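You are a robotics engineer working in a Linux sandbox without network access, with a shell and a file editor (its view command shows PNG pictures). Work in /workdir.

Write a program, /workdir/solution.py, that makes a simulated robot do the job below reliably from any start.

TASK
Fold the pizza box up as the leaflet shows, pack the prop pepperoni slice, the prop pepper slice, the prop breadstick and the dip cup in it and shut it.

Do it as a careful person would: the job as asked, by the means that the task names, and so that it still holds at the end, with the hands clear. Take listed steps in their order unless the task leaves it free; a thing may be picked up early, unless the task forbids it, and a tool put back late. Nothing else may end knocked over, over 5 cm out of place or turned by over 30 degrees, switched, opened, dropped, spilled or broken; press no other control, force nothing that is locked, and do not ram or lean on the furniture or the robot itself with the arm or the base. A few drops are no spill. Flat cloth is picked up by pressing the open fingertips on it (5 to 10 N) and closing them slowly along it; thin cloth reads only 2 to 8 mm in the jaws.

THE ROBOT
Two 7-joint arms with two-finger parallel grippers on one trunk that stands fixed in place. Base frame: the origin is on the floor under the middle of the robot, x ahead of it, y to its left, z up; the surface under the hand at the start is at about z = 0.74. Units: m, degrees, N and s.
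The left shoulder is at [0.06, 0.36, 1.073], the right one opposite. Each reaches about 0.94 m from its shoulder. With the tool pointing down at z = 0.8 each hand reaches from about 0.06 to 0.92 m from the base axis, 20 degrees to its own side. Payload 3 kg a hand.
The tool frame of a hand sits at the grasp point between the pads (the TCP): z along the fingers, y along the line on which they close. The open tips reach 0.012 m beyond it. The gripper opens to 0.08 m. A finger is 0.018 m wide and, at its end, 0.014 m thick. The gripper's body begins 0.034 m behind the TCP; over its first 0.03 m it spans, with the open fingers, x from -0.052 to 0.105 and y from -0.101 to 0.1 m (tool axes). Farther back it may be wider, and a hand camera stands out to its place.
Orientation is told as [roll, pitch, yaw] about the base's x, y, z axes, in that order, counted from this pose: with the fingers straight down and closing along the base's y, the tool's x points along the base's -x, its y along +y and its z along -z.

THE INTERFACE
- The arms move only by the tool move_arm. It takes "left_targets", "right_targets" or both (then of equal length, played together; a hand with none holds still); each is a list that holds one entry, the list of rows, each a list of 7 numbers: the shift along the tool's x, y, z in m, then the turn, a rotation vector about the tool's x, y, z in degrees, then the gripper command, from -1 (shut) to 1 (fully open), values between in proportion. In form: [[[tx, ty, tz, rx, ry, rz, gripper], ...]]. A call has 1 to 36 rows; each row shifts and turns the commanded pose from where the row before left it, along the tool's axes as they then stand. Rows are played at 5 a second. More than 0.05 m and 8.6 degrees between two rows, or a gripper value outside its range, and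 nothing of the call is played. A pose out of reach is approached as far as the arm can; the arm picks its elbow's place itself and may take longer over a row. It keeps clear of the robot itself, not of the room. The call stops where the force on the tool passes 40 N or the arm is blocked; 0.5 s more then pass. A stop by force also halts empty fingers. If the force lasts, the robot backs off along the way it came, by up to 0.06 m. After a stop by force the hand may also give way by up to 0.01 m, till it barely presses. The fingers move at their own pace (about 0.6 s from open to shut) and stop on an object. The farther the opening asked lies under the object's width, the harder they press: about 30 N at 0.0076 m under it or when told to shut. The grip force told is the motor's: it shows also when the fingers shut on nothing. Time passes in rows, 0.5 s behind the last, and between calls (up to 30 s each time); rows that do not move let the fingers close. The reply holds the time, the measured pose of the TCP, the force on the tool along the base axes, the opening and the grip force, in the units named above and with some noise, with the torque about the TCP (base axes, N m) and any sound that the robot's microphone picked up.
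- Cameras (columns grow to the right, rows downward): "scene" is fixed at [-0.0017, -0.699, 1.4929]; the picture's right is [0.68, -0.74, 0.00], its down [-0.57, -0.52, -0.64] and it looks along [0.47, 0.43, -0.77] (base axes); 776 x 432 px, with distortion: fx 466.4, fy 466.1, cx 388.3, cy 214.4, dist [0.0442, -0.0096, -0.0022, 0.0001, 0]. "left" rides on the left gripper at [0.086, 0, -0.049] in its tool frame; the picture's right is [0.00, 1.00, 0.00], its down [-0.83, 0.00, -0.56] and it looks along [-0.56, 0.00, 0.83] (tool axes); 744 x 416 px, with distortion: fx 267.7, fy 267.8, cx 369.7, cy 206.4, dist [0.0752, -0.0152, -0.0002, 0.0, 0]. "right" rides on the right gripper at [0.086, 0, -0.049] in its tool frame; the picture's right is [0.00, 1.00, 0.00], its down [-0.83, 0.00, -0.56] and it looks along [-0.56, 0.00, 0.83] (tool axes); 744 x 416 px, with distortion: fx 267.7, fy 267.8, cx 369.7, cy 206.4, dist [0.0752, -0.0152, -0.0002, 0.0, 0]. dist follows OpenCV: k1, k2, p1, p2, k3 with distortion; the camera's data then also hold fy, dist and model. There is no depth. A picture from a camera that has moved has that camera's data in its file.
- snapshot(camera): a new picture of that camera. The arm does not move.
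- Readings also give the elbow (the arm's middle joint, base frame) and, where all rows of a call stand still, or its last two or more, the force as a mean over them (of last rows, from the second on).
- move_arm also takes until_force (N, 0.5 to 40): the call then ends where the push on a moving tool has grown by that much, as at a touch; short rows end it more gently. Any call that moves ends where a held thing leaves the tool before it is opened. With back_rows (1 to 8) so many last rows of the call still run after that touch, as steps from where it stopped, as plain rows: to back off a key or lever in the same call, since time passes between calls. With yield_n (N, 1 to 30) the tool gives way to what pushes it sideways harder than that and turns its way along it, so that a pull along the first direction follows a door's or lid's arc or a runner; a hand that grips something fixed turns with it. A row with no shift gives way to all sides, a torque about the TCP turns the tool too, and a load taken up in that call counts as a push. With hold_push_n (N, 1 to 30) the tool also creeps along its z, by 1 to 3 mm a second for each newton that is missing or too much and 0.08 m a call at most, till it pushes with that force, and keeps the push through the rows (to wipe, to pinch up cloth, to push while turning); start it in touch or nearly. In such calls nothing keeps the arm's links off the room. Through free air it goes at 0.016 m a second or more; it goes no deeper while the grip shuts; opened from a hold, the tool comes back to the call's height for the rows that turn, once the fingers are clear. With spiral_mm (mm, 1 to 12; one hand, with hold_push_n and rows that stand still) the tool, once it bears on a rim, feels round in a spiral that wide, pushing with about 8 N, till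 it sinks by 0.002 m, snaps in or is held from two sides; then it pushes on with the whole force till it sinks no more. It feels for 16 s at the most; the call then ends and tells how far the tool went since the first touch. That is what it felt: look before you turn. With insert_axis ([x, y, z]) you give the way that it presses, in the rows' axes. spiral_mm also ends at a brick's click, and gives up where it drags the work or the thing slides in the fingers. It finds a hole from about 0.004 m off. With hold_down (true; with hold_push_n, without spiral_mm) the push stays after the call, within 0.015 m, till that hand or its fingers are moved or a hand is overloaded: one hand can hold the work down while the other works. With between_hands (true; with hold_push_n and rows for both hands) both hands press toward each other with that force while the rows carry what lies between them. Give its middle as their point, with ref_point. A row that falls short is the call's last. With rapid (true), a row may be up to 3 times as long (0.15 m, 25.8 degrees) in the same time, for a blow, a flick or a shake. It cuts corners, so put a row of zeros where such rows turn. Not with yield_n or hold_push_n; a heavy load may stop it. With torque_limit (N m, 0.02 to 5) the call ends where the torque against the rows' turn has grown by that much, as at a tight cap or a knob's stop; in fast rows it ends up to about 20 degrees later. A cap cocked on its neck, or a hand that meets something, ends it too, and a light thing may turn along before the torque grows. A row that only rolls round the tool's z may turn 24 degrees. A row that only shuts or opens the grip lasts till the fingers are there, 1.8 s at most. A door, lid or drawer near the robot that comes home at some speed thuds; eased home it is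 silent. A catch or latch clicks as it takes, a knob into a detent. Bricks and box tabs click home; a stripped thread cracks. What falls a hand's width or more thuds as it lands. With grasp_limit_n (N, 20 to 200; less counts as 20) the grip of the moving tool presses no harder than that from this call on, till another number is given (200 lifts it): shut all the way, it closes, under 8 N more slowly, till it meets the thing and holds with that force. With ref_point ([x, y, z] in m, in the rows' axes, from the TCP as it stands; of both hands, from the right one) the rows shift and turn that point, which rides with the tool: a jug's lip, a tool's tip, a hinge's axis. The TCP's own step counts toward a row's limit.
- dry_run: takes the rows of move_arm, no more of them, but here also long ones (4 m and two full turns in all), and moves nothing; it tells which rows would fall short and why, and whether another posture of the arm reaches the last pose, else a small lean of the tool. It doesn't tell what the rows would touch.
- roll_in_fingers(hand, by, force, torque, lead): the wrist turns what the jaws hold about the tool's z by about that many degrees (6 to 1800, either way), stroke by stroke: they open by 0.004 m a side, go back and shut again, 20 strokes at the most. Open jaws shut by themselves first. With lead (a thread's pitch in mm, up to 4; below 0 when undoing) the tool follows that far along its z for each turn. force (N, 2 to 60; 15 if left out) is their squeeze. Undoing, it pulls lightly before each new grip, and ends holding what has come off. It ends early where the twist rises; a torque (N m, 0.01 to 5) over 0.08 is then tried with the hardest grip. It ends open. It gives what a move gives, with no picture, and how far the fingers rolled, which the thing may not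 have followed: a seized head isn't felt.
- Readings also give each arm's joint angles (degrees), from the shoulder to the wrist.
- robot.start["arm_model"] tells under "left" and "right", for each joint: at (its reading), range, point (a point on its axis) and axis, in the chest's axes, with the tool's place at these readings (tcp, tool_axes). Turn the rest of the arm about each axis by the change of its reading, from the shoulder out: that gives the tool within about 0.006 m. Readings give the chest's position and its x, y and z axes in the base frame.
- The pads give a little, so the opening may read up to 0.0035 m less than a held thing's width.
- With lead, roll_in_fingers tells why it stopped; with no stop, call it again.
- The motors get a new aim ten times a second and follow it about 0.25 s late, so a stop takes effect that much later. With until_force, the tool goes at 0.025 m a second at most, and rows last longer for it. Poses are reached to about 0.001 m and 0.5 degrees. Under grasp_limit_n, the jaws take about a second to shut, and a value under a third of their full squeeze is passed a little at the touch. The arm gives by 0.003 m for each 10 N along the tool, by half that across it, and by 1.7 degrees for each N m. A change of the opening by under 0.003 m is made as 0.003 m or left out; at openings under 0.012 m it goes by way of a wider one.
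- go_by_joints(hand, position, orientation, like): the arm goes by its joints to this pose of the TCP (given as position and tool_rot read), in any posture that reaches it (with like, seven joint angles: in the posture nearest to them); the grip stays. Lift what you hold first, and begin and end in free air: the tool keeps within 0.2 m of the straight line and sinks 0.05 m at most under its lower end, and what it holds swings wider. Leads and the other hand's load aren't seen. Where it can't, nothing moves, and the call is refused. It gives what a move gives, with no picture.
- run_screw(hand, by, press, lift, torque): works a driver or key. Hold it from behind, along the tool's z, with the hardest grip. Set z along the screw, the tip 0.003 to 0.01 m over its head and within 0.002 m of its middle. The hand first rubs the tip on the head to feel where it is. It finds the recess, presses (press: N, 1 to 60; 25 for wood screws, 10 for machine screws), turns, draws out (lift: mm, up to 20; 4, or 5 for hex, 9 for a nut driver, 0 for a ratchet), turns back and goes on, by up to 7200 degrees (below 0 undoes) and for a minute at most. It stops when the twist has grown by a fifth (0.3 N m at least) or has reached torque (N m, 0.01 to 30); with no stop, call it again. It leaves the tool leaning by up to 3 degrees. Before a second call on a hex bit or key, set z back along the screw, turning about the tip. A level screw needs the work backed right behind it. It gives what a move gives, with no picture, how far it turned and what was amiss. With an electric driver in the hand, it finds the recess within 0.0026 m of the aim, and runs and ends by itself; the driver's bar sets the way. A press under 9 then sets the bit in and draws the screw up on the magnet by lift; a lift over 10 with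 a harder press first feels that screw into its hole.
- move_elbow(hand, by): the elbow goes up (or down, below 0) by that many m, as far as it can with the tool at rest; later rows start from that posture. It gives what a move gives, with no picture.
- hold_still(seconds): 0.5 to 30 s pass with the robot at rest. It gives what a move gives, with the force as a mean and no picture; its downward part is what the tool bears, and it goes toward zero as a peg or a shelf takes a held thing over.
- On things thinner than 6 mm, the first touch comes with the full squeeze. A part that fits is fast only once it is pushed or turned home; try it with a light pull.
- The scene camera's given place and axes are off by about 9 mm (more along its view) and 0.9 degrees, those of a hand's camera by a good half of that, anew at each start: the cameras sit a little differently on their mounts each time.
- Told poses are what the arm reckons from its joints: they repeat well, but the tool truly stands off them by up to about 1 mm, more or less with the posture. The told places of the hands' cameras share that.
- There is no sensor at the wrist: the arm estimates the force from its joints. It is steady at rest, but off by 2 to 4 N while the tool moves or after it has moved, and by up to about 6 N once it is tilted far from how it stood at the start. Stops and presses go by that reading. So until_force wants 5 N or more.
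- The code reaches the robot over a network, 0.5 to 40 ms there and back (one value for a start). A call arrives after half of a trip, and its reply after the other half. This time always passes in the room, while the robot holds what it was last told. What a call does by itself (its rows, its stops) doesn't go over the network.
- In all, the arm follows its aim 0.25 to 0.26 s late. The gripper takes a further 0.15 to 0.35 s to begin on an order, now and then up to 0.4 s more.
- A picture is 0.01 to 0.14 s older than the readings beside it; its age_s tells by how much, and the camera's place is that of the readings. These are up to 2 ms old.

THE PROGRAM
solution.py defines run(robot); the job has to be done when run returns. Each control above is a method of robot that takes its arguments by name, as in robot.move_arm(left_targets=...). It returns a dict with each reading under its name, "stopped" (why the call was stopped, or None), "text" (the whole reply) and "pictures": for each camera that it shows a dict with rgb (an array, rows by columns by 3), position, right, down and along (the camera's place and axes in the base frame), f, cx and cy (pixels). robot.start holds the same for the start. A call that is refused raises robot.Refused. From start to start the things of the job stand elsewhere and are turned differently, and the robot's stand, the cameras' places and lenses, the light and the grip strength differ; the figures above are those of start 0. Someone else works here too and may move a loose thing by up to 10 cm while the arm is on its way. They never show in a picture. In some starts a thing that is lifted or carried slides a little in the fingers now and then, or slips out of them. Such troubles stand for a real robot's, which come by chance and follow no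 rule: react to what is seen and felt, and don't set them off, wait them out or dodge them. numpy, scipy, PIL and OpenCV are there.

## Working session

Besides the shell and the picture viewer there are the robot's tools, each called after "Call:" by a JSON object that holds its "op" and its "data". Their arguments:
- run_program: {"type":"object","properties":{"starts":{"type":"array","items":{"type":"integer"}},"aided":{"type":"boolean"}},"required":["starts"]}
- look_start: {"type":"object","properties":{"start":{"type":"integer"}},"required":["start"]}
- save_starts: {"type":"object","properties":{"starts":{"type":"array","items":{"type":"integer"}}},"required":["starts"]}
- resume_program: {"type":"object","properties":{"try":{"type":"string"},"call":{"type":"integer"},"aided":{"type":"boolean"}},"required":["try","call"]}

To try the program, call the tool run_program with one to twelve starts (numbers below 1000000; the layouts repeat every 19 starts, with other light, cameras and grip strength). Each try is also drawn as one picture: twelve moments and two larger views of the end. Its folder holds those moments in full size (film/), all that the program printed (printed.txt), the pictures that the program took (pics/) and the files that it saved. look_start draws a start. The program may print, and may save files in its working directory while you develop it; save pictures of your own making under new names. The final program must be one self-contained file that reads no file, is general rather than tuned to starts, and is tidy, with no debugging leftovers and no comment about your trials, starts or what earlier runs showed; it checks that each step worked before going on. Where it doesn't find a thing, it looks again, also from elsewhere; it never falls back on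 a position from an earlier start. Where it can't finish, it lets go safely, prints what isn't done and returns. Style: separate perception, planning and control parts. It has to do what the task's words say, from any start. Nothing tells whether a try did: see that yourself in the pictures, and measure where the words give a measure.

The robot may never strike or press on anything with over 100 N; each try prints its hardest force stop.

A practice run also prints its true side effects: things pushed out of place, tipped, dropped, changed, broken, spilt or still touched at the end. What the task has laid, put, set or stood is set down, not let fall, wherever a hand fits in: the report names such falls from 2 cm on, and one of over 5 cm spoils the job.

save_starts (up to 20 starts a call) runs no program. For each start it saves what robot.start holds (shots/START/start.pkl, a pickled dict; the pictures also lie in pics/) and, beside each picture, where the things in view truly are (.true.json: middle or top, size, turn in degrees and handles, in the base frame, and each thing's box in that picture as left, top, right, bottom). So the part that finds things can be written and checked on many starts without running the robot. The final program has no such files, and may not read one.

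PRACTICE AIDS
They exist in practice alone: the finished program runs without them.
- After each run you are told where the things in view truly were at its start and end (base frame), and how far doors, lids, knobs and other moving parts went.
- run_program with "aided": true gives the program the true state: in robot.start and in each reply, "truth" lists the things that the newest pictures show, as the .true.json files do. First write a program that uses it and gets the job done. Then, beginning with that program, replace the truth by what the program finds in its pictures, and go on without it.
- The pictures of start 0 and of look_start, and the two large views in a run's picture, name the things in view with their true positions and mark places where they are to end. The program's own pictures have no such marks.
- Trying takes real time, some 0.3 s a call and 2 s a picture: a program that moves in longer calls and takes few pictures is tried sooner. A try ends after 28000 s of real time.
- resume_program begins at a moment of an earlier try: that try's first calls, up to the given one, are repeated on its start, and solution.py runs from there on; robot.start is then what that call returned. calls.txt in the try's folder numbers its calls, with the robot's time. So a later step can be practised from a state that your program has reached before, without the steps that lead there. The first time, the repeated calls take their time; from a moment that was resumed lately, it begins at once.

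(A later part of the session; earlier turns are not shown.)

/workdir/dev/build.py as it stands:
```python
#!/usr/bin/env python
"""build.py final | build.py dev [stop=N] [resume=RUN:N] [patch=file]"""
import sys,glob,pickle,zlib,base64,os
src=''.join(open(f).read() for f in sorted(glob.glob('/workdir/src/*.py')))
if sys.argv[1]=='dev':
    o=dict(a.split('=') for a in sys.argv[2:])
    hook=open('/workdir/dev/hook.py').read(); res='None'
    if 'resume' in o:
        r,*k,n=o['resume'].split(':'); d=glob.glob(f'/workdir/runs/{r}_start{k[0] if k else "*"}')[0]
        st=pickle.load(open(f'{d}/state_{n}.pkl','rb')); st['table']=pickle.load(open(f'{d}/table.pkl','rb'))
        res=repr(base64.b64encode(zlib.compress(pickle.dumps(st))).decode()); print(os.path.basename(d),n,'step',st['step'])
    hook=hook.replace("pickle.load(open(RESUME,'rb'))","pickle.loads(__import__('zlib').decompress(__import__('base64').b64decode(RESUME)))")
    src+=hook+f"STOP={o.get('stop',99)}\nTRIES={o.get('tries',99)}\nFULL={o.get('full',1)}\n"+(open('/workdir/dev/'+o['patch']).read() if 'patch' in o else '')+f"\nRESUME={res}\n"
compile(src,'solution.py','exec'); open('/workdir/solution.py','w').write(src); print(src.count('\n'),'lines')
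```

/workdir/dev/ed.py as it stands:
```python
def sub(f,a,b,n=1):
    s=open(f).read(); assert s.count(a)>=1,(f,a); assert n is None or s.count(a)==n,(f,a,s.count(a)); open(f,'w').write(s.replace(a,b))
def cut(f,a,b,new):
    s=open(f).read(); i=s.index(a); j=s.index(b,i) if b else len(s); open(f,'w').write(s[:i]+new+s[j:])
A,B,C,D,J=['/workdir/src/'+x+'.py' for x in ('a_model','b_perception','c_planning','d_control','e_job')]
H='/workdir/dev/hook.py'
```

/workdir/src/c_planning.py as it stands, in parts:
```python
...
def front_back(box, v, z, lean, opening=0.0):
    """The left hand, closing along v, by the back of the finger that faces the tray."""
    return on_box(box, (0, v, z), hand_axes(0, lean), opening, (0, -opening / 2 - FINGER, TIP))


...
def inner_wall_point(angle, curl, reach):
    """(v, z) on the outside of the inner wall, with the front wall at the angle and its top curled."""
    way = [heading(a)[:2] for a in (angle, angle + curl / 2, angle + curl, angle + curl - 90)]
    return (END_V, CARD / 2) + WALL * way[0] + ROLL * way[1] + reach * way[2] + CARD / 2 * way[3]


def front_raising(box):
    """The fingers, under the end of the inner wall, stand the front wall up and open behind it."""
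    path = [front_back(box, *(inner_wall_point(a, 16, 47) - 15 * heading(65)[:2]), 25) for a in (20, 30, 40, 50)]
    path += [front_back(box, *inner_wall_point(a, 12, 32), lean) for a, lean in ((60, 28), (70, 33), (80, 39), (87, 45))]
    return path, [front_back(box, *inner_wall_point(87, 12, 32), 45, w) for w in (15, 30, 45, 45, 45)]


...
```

```bash
cd /workdir; awk 'length>120{print FILENAME":"FNR": "length}' src/*.py
```

```text
src/c_planning.py:402: 121
```

```bash
cd /workdir; cat > dev/lint.py <<'E'
import ast,glob,collections
src=''.join(open(f).read() for f in sorted(glob.glob('/workdir/src/*.py')))
t=ast.parse(src)
loads=collections.Counter()
for n in ast.walk(t):
    if isinstance(n,ast.Name) and isinstance(n.ctx,ast.Load): loads[n.id]+=1
    if isinstance(n,ast.Attribute) and isinstance(n.ctx,ast.Load): loads[n.attr]+=1
for n in ast.walk(t):
    if isinstance(n,(ast.FunctionDef,ast.ClassDef)) and not loads[n.name] and not n.name.startswith('__'): print('unused def',n.name)
    if isinstance(n,ast.Attribute) and isinstance(n.ctx,ast.Store) and not loads[n.attr]: print('unused attr',n.attr,n.lineno)
for n in t.body:
    if isinstance(n,ast.Assign):
        for x in ast.walk(n):
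            if isinstance(x,ast.Name) and isinstance(x.ctx,ast.Store) and not loads[x.id]: print('unused global',x.id)
for f in ast.walk(t):
    if isinstance(f,ast.FunctionDef):
        l={x.id for x in ast.walk(f) if isinstance(x,ast.Name) and isinstance(x.ctx,ast.Load)}
        s={x.id for x in ast.walk(f) if isinstance(x,ast.Name) and isinstance(x.ctx,ast.Store)}|{a.arg for a in f.args.args}
        u=s-l-{'_','self'}
        if u: print(f.name,'unused',u)
import builtins
defined={x.id for x in ast.walk(t) if isinstance(x,ast.Name) and isinstance(x.ctx,ast.Store)}|{x.name for x in ast.walk(t) if isinstance(x,(ast.FunctionDef,ast.ClassDef))}|{x.arg for x in ast.walk(t) if isinstance(x,ast.arg)}|{(a.asname or a.name) for x in ast.walk(t) if isinstance(x,(ast.Import,ast.ImportFrom)) for a in x.names}|set(dir(builtins))|{x.name for x in ast.walk(t) if isinstance(x,ast.ExceptHandler)}
print('undefined',{x.id for x in ast.walk(t) if isinstance(x,ast.Name)}-defined)
E
python dev/lint.py
```

```text
unused def run
undefined set()
```

```bash
cd /workdir; python - <<'E'
import sys; sys.path.insert(0,'/workdir/dev')
from ed import *
sub(C,"""    path += [front_back(box, *inner_wall_point(a, 12, 32), lean) for a, lean in ((60, 28), (70, 33), (80, 39), (87, 45))]
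""","""    path += [front_back(box, *inner_wall_point(a, 12, 32), lean)
             for a, lean in ((60, 28), (70, 33), (80, 39), (87, 45))]
""")
E
python dev/build.py dev
```

```text
2057 lines
```

Call:
{"op": "run_program", "data": {"starts": [38,42,43,45,49,50,51,40,41,55,56,54], "aided": true}}

```text
start 38: the program ran to its end; ended at 915 s after 903 calls; force stops 1, the hardest at 40 N; side effects: none; picture: runs/092_start38/film.png
truly, at the start (base frame, m): pizza box middle [0.456, -0.199, 0.741], turned 151.0 degrees; prop pepperoni slice middle [0.454, 0.226, 0.751], turned 161.0 degrees; pizza box inside top [0.455, -0.2, 0.743], turned 151.0 degrees; prop pepper slice middle [0.678, 0.07, 0.751], turned 87.0 degrees; prop breadstick middle [0.653, 0.163, 0.751], turned 122.0 degrees; dip cup middle [0.371, 0.108, 0.753], turned -60.0 degrees; pizza box left side middle [0.558, -0.256, 0.741], turned to 0.0 degrees (shut 90.0, open 0.0); pizza box left front ear middle [0.618, -0.15, 0.741], turned to -0.0 degrees (shut 90.0, open 0.0); pizza box front wall middle [0.516, -0.092, 0.741], turned to -0.0 degrees (shut 90.0, open 0.0); pizza box wall top middle [0.53, -0.067, 0.741], turned to -0.0 degrees (shut 90.0, open 0.0); pizza box left back ear middle [0.498, -0.362, 0.741], turned to 0.0 degrees (shut 90.0, open 0.0); pizza box back wall middle [0.395, -0.305, 0.741], turned to -0.0 degrees (shut 90.0, open 0.0); pizza box inner wall middle [0.544, -0.043, 0.741], turned to 0.0 degrees (shut 90.0, open 0.0); pizza box right side middle [0.353, -0.141, 0.741], turned to 0.0 degrees (shut 90.0, open 0.0); pizza box right front ear middle [0.414, -0.035, 0.741], turned to -0.0 degrees (shut 90.0, open 0.0); pizza box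 right back ear middle [0.294, -0.247, 0.741], turned to 0.0 degrees (shut 90.0, open 0.0)
truly, at the end (base frame, m): pizza box middle [0.489, 0.092, 0.741], turned -179.0 degrees; pizza box wall top middle [0.486, 0.185, 0.793], turned to 83.5 degrees (shut 90.0, open 0.0); pizza box front wall middle [0.486, 0.189, 0.767], turned to 89.5 degrees (shut 90.0, open 0.0); pizza box inner wall middle [0.486, 0.181, 0.768], turned to 95.6 degrees (shut 90.0, open 0.0); pizza box lid flap middle [0.487, 0.177, 0.765], turned to 85.6 degrees (shut 90.0, open 0.0); pizza box lid middle [0.489, 0.085, 0.789], turned to 94.2 degrees (shut 90.0, open 0.0); pizza box right side middle [0.397, 0.09, 0.767], turned to 89.6 degrees (shut 90.0, open 0.0); pizza box right lid wing middle [0.404, 0.086, 0.769], turned to 95.4 degrees (shut 90.0, open 0.0); pizza box left side middle [0.58, 0.094, 0.767], turned to 89.6 degrees (shut 90.0, open 0.0); pizza box right back ear middle [0.428, -0.003, 0.767], turned to 89.7 degrees (shut 90.0, open 0.0); pizza box back wall middle [0.491, -0.006, 0.767], turned to 87.8 degrees (shut 90.0, open 0.0)
truly, parts that move: pizza box left side turns from 90 (shut) to 0 (open) degrees: 0 at the start, 0 to 146.7 on the way, 89.6 at the end; pizza box left front ear turns from 90 (shut) to 0 (open) degrees: -0 at the start, -27.9 to 150.1 on the way, 89.6 at the end; pizza box front wall turns from 90 (shut) to 0 (open) degrees: -0 at the start, -0 to 91.2 on the way, 89.5 at the end; pizza box wall top turns from 90 (shut) to 0 (open) degrees: -0 at the start, -0 to 98 on the way, 83.5 at the end; pizza box left back ear turns from 90 (shut) to 0 (open) degrees: 0 at the start, -27.9 to 148.8 on the way, 90 at the end; pizza box back wall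 turns from 90 (shut) to 0 (open) degrees: -0 at the start, -0.8 to 90.5 on the way, 87.8 at the end; pizza box inner wall turns from 90 (shut) to 0 (open) degrees: 0 at the start, 0 to 107.8 on the way, 95.6 at the end; pizza box right side turns from 90 (shut) to 0 (open) degrees: 0 at the start, -0.1 to 142.9 on the way, 89.6 at the end
ALL DONE
clicks 2 cpu 33 real 1350s

start 42: the program ran to its end; ended at 844 s after 822 calls; force stops 0; side effects: none; picture: runs/092_start42/film.png
truly, at the start (base frame, m): pizza box middle [0.577, -0.093, 0.741], turned 178.0 degrees; prop pepperoni slice middle [0.571, 0.389, 0.751], turned 32.0 degrees; pizza box inside top [0.577, -0.095, 0.743], turned 178.0 degrees; prop pepper slice middle [0.692, 0.187, 0.751], turned -151.0 degrees; prop breadstick middle [0.502, 0.203, 0.751], turned -101.0 degrees; dip cup middle [0.365, 0.243, 0.753], turned 131.0 degrees; pizza box back wall middle [0.574, -0.215, 0.741], turned to -0.0 degrees (shut 90.0, open 0.0); pizza box left side middle [0.694, -0.096, 0.741], turned to 0.0 degrees (shut 90.0, open 0.0); pizza box left back ear middle [0.691, -0.218, 0.741], turned to 0.0 degrees (shut 90.0, open 0.0); pizza box right side middle [0.46, -0.09, 0.741], turned to 0.0 degrees (shut 90.0, open 0.0); pizza box right back ear middle [0.457, -0.211, 0.741], turned to 0.0 degrees (shut 90.0, open 0.0); leaflet middle [0.891, -0.099, 0.873], turned -89.0 degrees; pizza box front wall middle [0.58, 0.029, 0.741], turned to -0.0 degrees (shut 90.0, open 0.0); pizza box lid middle [0.57, -0.332, 0.741], turned to 0.0 degrees (shut 90.0, open 0.0); pizza box left front ear middle [0.697, 0.026, 0.741], turned to -0.0 degrees (shut 90.0, open 0.0); pizza box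 left lid wing middle [0.677, -0.338, 0.741], turned to 0.0 degrees (shut 90.0, open 0.0)
truly, at the end (base frame, m): pizza box middle [0.488, 0.097, 0.741], turned -178.0 degrees; pizza box wall top middle [0.485, 0.191, 0.793], turned to 86.7 degrees (shut 90.0, open 0.0); pizza box right front ear middle [0.423, 0.188, 0.767], turned to 89.6 degrees (shut 90.0, open 0.0); pizza box lid flap middle [0.485, 0.182, 0.775], turned to 88.1 degrees (shut 90.0, open 0.0); pizza box front wall middle [0.485, 0.194, 0.767], turned to 89.4 degrees (shut 90.0, open 0.0); pizza box inner wall middle [0.485, 0.187, 0.768], turned to 92.5 degrees (shut 90.0, open 0.0); pizza box lid middle [0.489, 0.09, 0.794], turned to 91.3 degrees (shut 90.0, open 0.0); pizza box right lid wing middle [0.403, 0.091, 0.774], turned to 94.8 degrees (shut 90.0, open 0.0); pizza box right side middle [0.397, 0.094, 0.767], turned to 89.5 degrees (shut 90.0, open 0.0); pizza box left side middle [0.58, 0.101, 0.767], turned to 89.5 degrees (shut 90.0, open 0.0); pizza box right back ear middle [0.429, 0.001, 0.767], turned to 89.4 degrees (shut 90.0, open 0.0); pizza box back wall middle [0.492, 0.0, 0.767], turned to 87.4 degrees (shut 90.0, open 0.0)
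truly, parts that move: pizza box back wall turns from 90 (shut) to 0 (open) degrees: -0 at the start, -0.9 to 90.5 on the way, 87.4 at the end; pizza box left side turns from 90 (shut) to 0 (open) degrees: 0 at the start, 0 to 146.6 on the way, 89.5 at the end; pizza box left back ear turns from 90 (shut) to 0 (open) degrees: 0 at the start, -27.9 to 150.3 on the way, 89.4 at the end; pizza box right side turns from 90 (shut) to 0 (open) degrees: 0 at the start, 0 to 141.6 on the way, 89.5 at the end; pizza box right back ear turns from 90 (shut) to 0 (open) degrees: 0 at the start, -14.6 to 149.7 on the way, 89.4 at the end; pizza box front wall turns from 90 (shut) to 0 (open) degrees: -0 at the start, -0 to 91.2 on the way, 89.4 at the end; pizza box lid turns from 90 (shut) to 0 (open) degrees: 0 at the start, -1.6 to 91.6 on the way, 91.3 at the end; pizza box left front ear turns from 90 (shut) to 0 (open) degrees: -0 at the start, -27.9 to 148.1 on the way, 89.6 at the end
shut the lid: a pose was out of reach
ALL DONE
clicks 2 cpu 26 real 1241s

start 43: the program ran to its end; ended at 1002 s after 997 calls; force stops 0; side effects: none; picture: runs/092_start43/film.png
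truly, at the start (base frame, m): pizza box middle [0.52, -0.373, 0.741], turned 148.0 degrees; prop pepperoni slice middle [0.62, 0.169, 0.751], turned 20.0 degrees; pizza box inside top [0.519, -0.375, 0.743], turned 148.0 degrees; prop pepper slice middle [0.586, -0.094, 0.751], turned -122.0 degrees; prop breadstick middle [0.442, 0.077, 0.751], turned 30.0 degrees; dip cup middle [0.687, 0.046, 0.753], turned 55.0 degrees; pizza box back wall middle [0.456, -0.477, 0.741], turned to -0.0 degrees (shut 90.0, open 0.0); pizza box right side middle [0.42, -0.312, 0.741], turned to 0.0 degrees (shut 90.0, open 0.0); pizza box right back ear middle [0.356, -0.415, 0.741], turned to 0.0 degrees (shut 90.0, open 0.0); pizza box left side middle [0.619, -0.435, 0.741], turned to 0.0 degrees (shut 90.0, open 0.0); pizza box front wall middle [0.584, -0.269, 0.741], turned to -0.0 degrees (shut 90.0, open 0.0); pizza box left back ear middle [0.555, -0.538, 0.741], turned to 0.0 degrees (shut 90.0, open 0.0); pizza box right front ear middle [0.484, -0.208, 0.741], turned to -0.0 degrees (shut 90.0, open 0.0); pizza box wall top middle [0.599, -0.245, 0.741], turned to -0.0 degrees (shut 90.0, open 0.0); pizza box left front ear middle [0.684, -0.33, 0.741], turned to -0.0 degrees (shut 90.0, open 0.0); pizza box lid middle [0.394, -0.577, 0.741], turned to 0.0 degrees (shut 90.0, open 0.0)
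truly, at the end (base frame, m): pizza box wall top middle [0.485, 0.187, 0.793], turned to 84.3 degrees (shut 90.0, open 0.0); pizza box right front ear middle [0.423, 0.185, 0.767], turned to 89.6 degrees (shut 90.0, open 0.0); pizza box front wall middle [0.485, 0.19, 0.767], turned to 89.5 degrees (shut 90.0, open 0.0); pizza box inner wall middle [0.485, 0.183, 0.768], turned to 94.8 degrees (shut 90.0, open 0.0); pizza box lid flap middle [0.485, 0.179, 0.765], turned to 86.7 degrees (shut 90.0, open 0.0); pizza box lid middle [0.488, 0.087, 0.789], turned to 93.3 degrees (shut 90.0, open 0.0); pizza box right side middle [0.397, 0.09, 0.767], turned to 89.7 degrees (shut 90.0, open 0.0); pizza box right lid wing middle [0.403, 0.087, 0.769], turned to 95.0 degrees (shut 90.0, open 0.0); pizza box left side middle [0.58, 0.096, 0.767], turned to 89.5 degrees (shut 90.0, open 0.0); pizza box right back ear middle [0.428, -0.002, 0.767], turned to 89.5 degrees (shut 90.0, open 0.0); pizza box back wall middle [0.491, -0.004, 0.767], turned to 88.8 degrees (shut 90.0, open 0.0)
truly, parts that move: pizza box back wall turns from 90 (shut) to 0 (open) degrees: -0 at the start, -0.9 to 90.5 on the way, 88.8 at the end; pizza box right side turns from 90 (shut) to 0 (open) degrees: 0 at the start, 0 to 142.8 on the way, 89.7 at the end; pizza box right back ear turns from 90 (shut) to 0 (open) degrees: 0 at the start, -18.5 to 149.2 on the way, 89.5 at the end; pizza box left side turns from 90 (shut) to 0 (open) degrees: 0 at the start, 0 to 146.7 on the way, 89.5 at the end; pizza box front wall turns from 90 (shut) to 0 (open) degrees: -0 at the start, -0.1 to 91.2 on the way, 89.5 at the end; pizza box left back ear turns from 90 (shut) to 0 (open) degrees: 0 at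 the start, -27.9 to 151.4 on the way, 89.5 at the end; pizza box right front ear turns from 90 (shut) to 0 (open) degrees: -0 at the start, -18.5 to 148.6 on the way, 89.6 at the end; pizza box wall top turns from 90 (shut) to 0 (open) degrees: -0 at the start, -0 to 98.2 on the way, 84.3 at the end
clear the props away: the prop is not where it was seen
pack the pepperoni slice: stopped in row 4 (left hand): the held thing left the tool; the commanded pose is now the measured one
pack the pepperoni slice: stopped in row 4 (left hand): the held thing left the tool; the commanded pose is now the measured one
shut the lid: a pose was out of reach
ALL DONE
clicks 2 cpu 32 real 1465s

start 45: the program ran to its end; ended at 852 s after 822 calls; force stops 0; side effects: none; picture: runs/092_start45/film.png
truly, at the start (base frame, m): pizza box middle [0.631, -0.15, 0.741], turned -178.0 degrees; prop pepperoni slice middle [0.604, 0.209, 0.751], turned -155.0 degrees; pizza box inside top [0.631, -0.152, 0.743], turned -178.0 degrees; prop pepper slice middle [0.715, 0.134, 0.751], turned -155.0 degrees; prop breadstick middle [0.464, 0.268, 0.751], turned 82.0 degrees; dip cup middle [0.711, 0.286, 0.753], turned -162.0 degrees; pizza box left side middle [0.748, -0.146, 0.741], turned to 0.0 degrees (shut 90.0, open 0.0); pizza box front wall middle [0.627, -0.028, 0.741], turned to -0.0 degrees (shut 90.0, open 0.0); leaflet middle [0.912, -0.158, 0.873], turned -90.0 degrees; pizza box back wall middle [0.635, -0.272, 0.741], turned to -0.0 degrees (shut 90.0, open 0.0); pizza box left front ear middle [0.744, -0.024, 0.741], turned to -0.0 degrees (shut 90.0, open 0.0); pizza box wall top middle [0.626, 0.001, 0.741], turned to -0.0 degrees (shut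 90.0, open 0.0); pizza box right side middle [0.514, -0.154, 0.741], turned to 0.0 degrees (shut 90.0, open 0.0); pizza box left back ear middle [0.752, -0.268, 0.741], turned to 0.0 degrees (shut 90.0, open 0.0); pizza box inner wall middle [0.625, 0.029, 0.741], turned to 0.0 degrees (shut 90.0, open 0.0); pizza box right front ear middle [0.51, -0.031, 0.741], turned to -0.0 degrees (shut 90.0, open 0.0)
truly, at the end (base frame, m): pizza box middle [0.486, 0.092, 0.741], turned -177.0 degrees; pizza box wall top middle [0.481, 0.185, 0.793], turned to 84.5 degrees (shut 90.0, open 0.0); pizza box right front ear middle [0.419, 0.182, 0.767], turned to 89.6 degrees (shut 90.0, open 0.0); pizza box front wall middle [0.481, 0.188, 0.767], turned to 89.5 degrees (shut 90.0, open 0.0); pizza box inner wall middle [0.482, 0.181, 0.768], turned to 94.7 degrees (shut 90.0, open 0.0); pizza box lid flap middle [0.482, 0.177, 0.767], turned to 86.0 degrees (shut 90.0, open 0.0); pizza box lid middle [0.487, 0.085, 0.79], turned to 93.8 degrees (shut 90.0, open 0.0); pizza box right lid wing middle [0.401, 0.083, 0.77], turned to 95.3 degrees (shut 90.0, open 0.0); pizza box right side middle [0.395, 0.087, 0.767], turned to 89.6 degrees (shut 90.0, open 0.0); pizza box left side middle [0.578, 0.096, 0.767], turned to 89.6 degrees (shut 90.0, open 0.0); pizza box right back ear middle [0.428, -0.005, 0.767], turned to 89.4 degrees (shut 90.0, open 0.0); pizza box back wall middle [0.491, -0.006, 0.767], turned to 87.6 degrees (shut 90.0, open 0.0)
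truly, parts that move: pizza box left side turns from 90 (shut) to 0 (open) degrees: 0 at the start, -0.1 to 146.6 on the way, 89.6 at the end; pizza box front wall turns from 90 (shut) to 0 (open) degrees: -0 at the start, -0 to 91.2 on the way, 89.5 at the end; pizza box back wall turns from 90 (shut) to 0 (open) degrees: -0 at the start, -1 to 90.5 on the way, 87.6 at the end; pizza box left front ear turns from 90 (shut) to 0 (open) degrees: -0 at the start, -27.9 to 151.1 on the way, 89.6 at the end; pizza box wall top turns from 90 (shut) to 0 (open) degrees: -0 at the start, -0 to 98.3 on the way, 84.5 at the end; pizza box right side turns from 90 (shut) to 0 (open) degrees: 0 at the start, 0 to 143.2 on the way, 89.6 at the end; pizza box left back ear turns from 90 (shut) to 0 (open) degrees: 0 at the start, -27.9 to 150.5 on the way, 90.2 at the end; pizza box inner wall turns from 90 (shut) to 0 (open) degrees: 0 at the start, 0 to 108.7 on the way, 94.7 at the end
ALL DONE
clicks 2 cpu 27 real 1324s

start 49: the program ran to its end; ended at 835 s after 867 calls; force stops 2, the hardest at 44 N; side effects: none; picture: runs/092_start49/film.png
truly, at the start (base frame, m): pizza box middle [0.684, -0.244, 0.741], turned 178.0 degrees; prop pepperoni slice middle [0.575, 0.172, 0.751], turned 49.0 degrees; pizza box inside top [0.684, -0.246, 0.743], turned 178.0 degrees; prop pepper slice middle [0.8, 0.257, 0.751], turned 114.0 degrees; prop breadstick middle [0.674, 0.01, 0.751], turned -90.0 degrees; dip cup middle [0.775, 0.164, 0.753], turned -28.0 degrees; pizza box right back ear middle [0.563, -0.362, 0.741], turned to 0.0 degrees (shut 90.0, open 0.0); pizza box back wall middle [0.68, -0.366, 0.741], turned to -0.0 degrees (shut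 90.0, open 0.0); pizza box right side middle [0.567, -0.24, 0.741], turned to 0.0 degrees (shut 90.0, open 0.0); pizza box right lid wing middle [0.569, -0.483, 0.741], turned to 0.0 degrees (shut 90.0, open 0.0); pizza box lid middle [0.676, -0.483, 0.741], turned to 0.0 degrees (shut 90.0, open 0.0); pizza box left back ear middle [0.797, -0.37, 0.741], turned to 0.0 degrees (shut 90.0, open 0.0); pizza box left side middle [0.802, -0.248, 0.741], turned to 0.0 degrees (shut 90.0, open 0.0); pizza box right front ear middle [0.572, -0.118, 0.741], turned to -0.0 degrees (shut 90.0, open 0.0); pizza box front wall middle [0.689, -0.122, 0.741], turned to -0.0 degrees (shut 90.0, open 0.0); pizza box inner wall middle [0.691, -0.065, 0.741], turned to 0.0 degrees (shut 90.0, open 0.0)
truly, at the end (base frame, m): pizza box middle [0.509, -0.095, 0.741], turned 177.0 degrees; prop pepperoni slice middle [0.674, 0.175, 0.751], turned 4.0 degrees; pizza box inside top [0.509, -0.096, 0.743], turned 177.0 degrees; prop pepper slice middle [0.8, 0.257, 0.751], turned 114.0 degrees; prop breadstick middle [0.75, 0.062, 0.751], turned 180.0 degrees; dip cup middle [0.775, 0.164, 0.753], turned -28.0 degrees; pizza box inner wall middle [0.514, 0.022, 0.8], turned to 72.0 degrees (shut 90.0, open 0.0); pizza box right lid wing middle [0.391, -0.332, 0.747], turned to 0.9 degrees (shut 90.0, open 0.0); pizza box wall top middle [0.515, 0.04, 0.78], turned to 21.8 degrees (shut 90.0, open 0.0); pizza box lid middle [0.498, -0.334, 0.747], turned to -2.3 degrees (shut 90.0, open 0.0); pizza box right back ear middle [0.438, -0.194, 0.769], turned to 70.4 degrees (shut 90.0, open 0.0); pizza box lid flap middle [0.493, -0.446, 0.75], turned to 0.3 degrees (shut 90.0, open 0.0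); pizza box right front ear middle [0.449, 0.002, 0.769], turned to 88.1 degrees (shut 90.0, open 0.0); pizza box front wall middle [0.514, 0.02, 0.759], turned to 44.1 degrees (shut 90.0, open 0.0); pizza box back wall middle [0.504, -0.217, 0.743], turned to 3.7 degrees (shut 90.0, open 0.0); pizza box left lid wing middle [0.605, -0.342, 0.747], turned to 0.1 degrees (shut 90.0, open 0.0)
truly, parts that move: pizza box right back ear turns from 90 (shut) to 0 (open) degrees: 0 at the start, -17.8 to 147 on the way, 70.4 at the end; pizza box back wall turns from 90 (shut) to 0 (open) degrees: -0 at the start, -0.9 to 27.3 on the way, 3.7 at the end; pizza box right side turns from 90 (shut) to 0 (open) degrees: 0 at the start, 0 to 142.5 on the way, 85 at the end; pizza box right lid wing turns from 90 (shut) to 0 (open) degrees: 0 at the start, 0 to 1.1 on the way, 0.9 at the end; pizza box lid turns from 90 (shut) to 0 (open) degrees: 0 at the start, -2.3 to 0.2 on the way, -2.3 at the end; pizza box left back ear turns from 90 (shut) to 0 (open) degrees: 0 at the start, -27.9 to 148.7 on the way, 87.2 at the end; pizza box left side turns from 90 (shut) to 0 (open) degrees: 0 at the start, -0.1 to 146.7 on the way, 87.6 at the end; pizza box right front ear turns from 90 (shut) to 0 (open) degrees: -0 at the start, -17.8 to 148.6 on the way, 88.1 at the end
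lock the front wall: stopped in row 2 (left hand): the force on the tool passed its limit at 40 N (the readings are from after the stop); the commanded pose is now the measured one
lock the front wall: stopped in row 3 (left hand): the force on the tool passed its limit at 44 N (the readings are from after the stop); the commanded pose is now the measured one
bring the box to its place: the box is not where it was seen
STOPPED fold the front wall : could not lock the front wall
clicks 0 cpu 43 real 1371s

start 50: the program ran to its end; ended at 943 s after 888 calls; force stops 0; side effects: none; picture: runs/092_start50/film.png
truly, at the start (base frame, m): pizza box middle [0.569, -0.284, 0.741], turned 141.0 degrees; prop pepperoni slice middle [0.519, 0.084, 0.751], turned 74.0 degrees; pizza box inside top [0.568, -0.286, 0.743], turned 141.0 degrees; prop pepper slice middle [0.689, -0.009, 0.751], turned -73.0 degrees; prop breadstick middle [0.794, 0.099, 0.751], turned -15.0 degrees; dip cup middle [0.591, 0.23, 0.753], turned -57.0 degrees; pizza box back wall middle [0.492, -0.379, 0.741], turned to -0.0 degrees (shut 90.0, open 0.0); pizza box left back ear middle [0.584, -0.452, 0.741], turned to 0.0 degrees (shut 90.0, open 0.0); pizza box left side middle [0.66, -0.358, 0.741], turned to 0.0 degrees (shut 90.0, open 0.0); pizza box right back ear middle [0.401, -0.306, 0.741], turned to 0.0 degrees (shut 90.0, open 0.0); pizza box lid middle [0.419, -0.471, 0.741], turned to 0.0 degrees (shut 90.0, open 0.0); pizza box right side middle [0.477, -0.211, 0.741], turned to 0.0 degrees (shut 90.0, open 0.0); pizza box left lid wing middle [0.5, -0.54, 0.741], turned to 0.0 degrees (shut 90.0, open 0.0); pizza box front wall middle [0.645,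 -0.189, 0.741], turned to -0.0 degrees (shut 90.0, open 0.0); pizza box right lid wing middle [0.333, -0.406, 0.741], turned to 0.0 degrees (shut 90.0, open 0.0); pizza box left front ear middle [0.737, -0.262, 0.741], turned to -0.0 degrees (shut 90.0, open 0.0)
truly, at the end (base frame, m): pizza box middle [0.489, 0.095, 0.741], turned -178.0 degrees; pizza box wall top middle [0.485, 0.188, 0.793], turned to 86.3 degrees (shut 90.0, open 0.0); pizza box right front ear middle [0.423, 0.186, 0.767], turned to 89.6 degrees (shut 90.0, open 0.0); pizza box front wall middle [0.485, 0.191, 0.767], turned to 89.4 degrees (shut 90.0, open 0.0); pizza box inner wall middle [0.486, 0.184, 0.768], turned to 92.8 degrees (shut 90.0, open 0.0); pizza box lid flap middle [0.486, 0.18, 0.768], turned to 86.2 degrees (shut 90.0, open 0.0); pizza box lid middle [0.489, 0.088, 0.791], turned to 93.6 degrees (shut 90.0, open 0.0); pizza box right lid wing middle [0.404, 0.087, 0.77], turned to 94.7 degrees (shut 90.0, open 0.0); pizza box right side middle [0.397, 0.091, 0.767], turned to 89.6 degrees (shut 90.0, open 0.0); pizza box left side middle [0.581, 0.098, 0.767], turned to 89.6 degrees (shut 90.0, open 0.0); pizza box right back ear middle [0.43, -0.001, 0.767], turned to 89.4 degrees (shut 90.0, open 0.0); pizza box back wall middle [0.493, -0.003, 0.767], turned to 87.6 degrees (shut 90.0, open 0.0)
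truly, parts that move: pizza box back wall turns from 90 (shut) to 0 (open) degrees: -0 at the start, -0.8 to 90.5 on the way, 87.6 at the end; pizza box left back ear turns from 90 (shut) to 0 (open) degrees: 0 at the start, -27.9 to 150 on the way, 90 at the end; pizza box left side turns from 90 (shut) to 0 (open) degrees: 0 at the start, -0.1 to 146.7 on the way, 89.6 at the end; pizza box right back ear turns from 90 (shut) to 0 (open) degrees: 0 at the start, -18.5 to 150.8 on the way, 89.4 at the end; pizza box lid turns from 90 (shut) to 0 (open) degrees: 0 at the start, -1.6 to 93.6 on the way, 93.6 at the end; pizza box right side turns from 90 (shut) to 0 (open) degrees: 0 at the start, 0 to 142.8 on the way, 89.6 at the end; pizza box left lid wing turns from 90 (shut) to 0 (open) degrees: 0 at the start, 0 to 157.8 on the way, 94 at the end; pizza box front wall turns from 90 (shut) to 0 (open) degrees: -0 at the start, -0 to 91.2 on the way, 89.4 at the end
ALL DONE
clicks 2 cpu 30 real 1426s

start 51: the program ran to its end; ended at 873 s after 819 calls; force stops 0; side effects: none; picture: runs/092_start51/film.png
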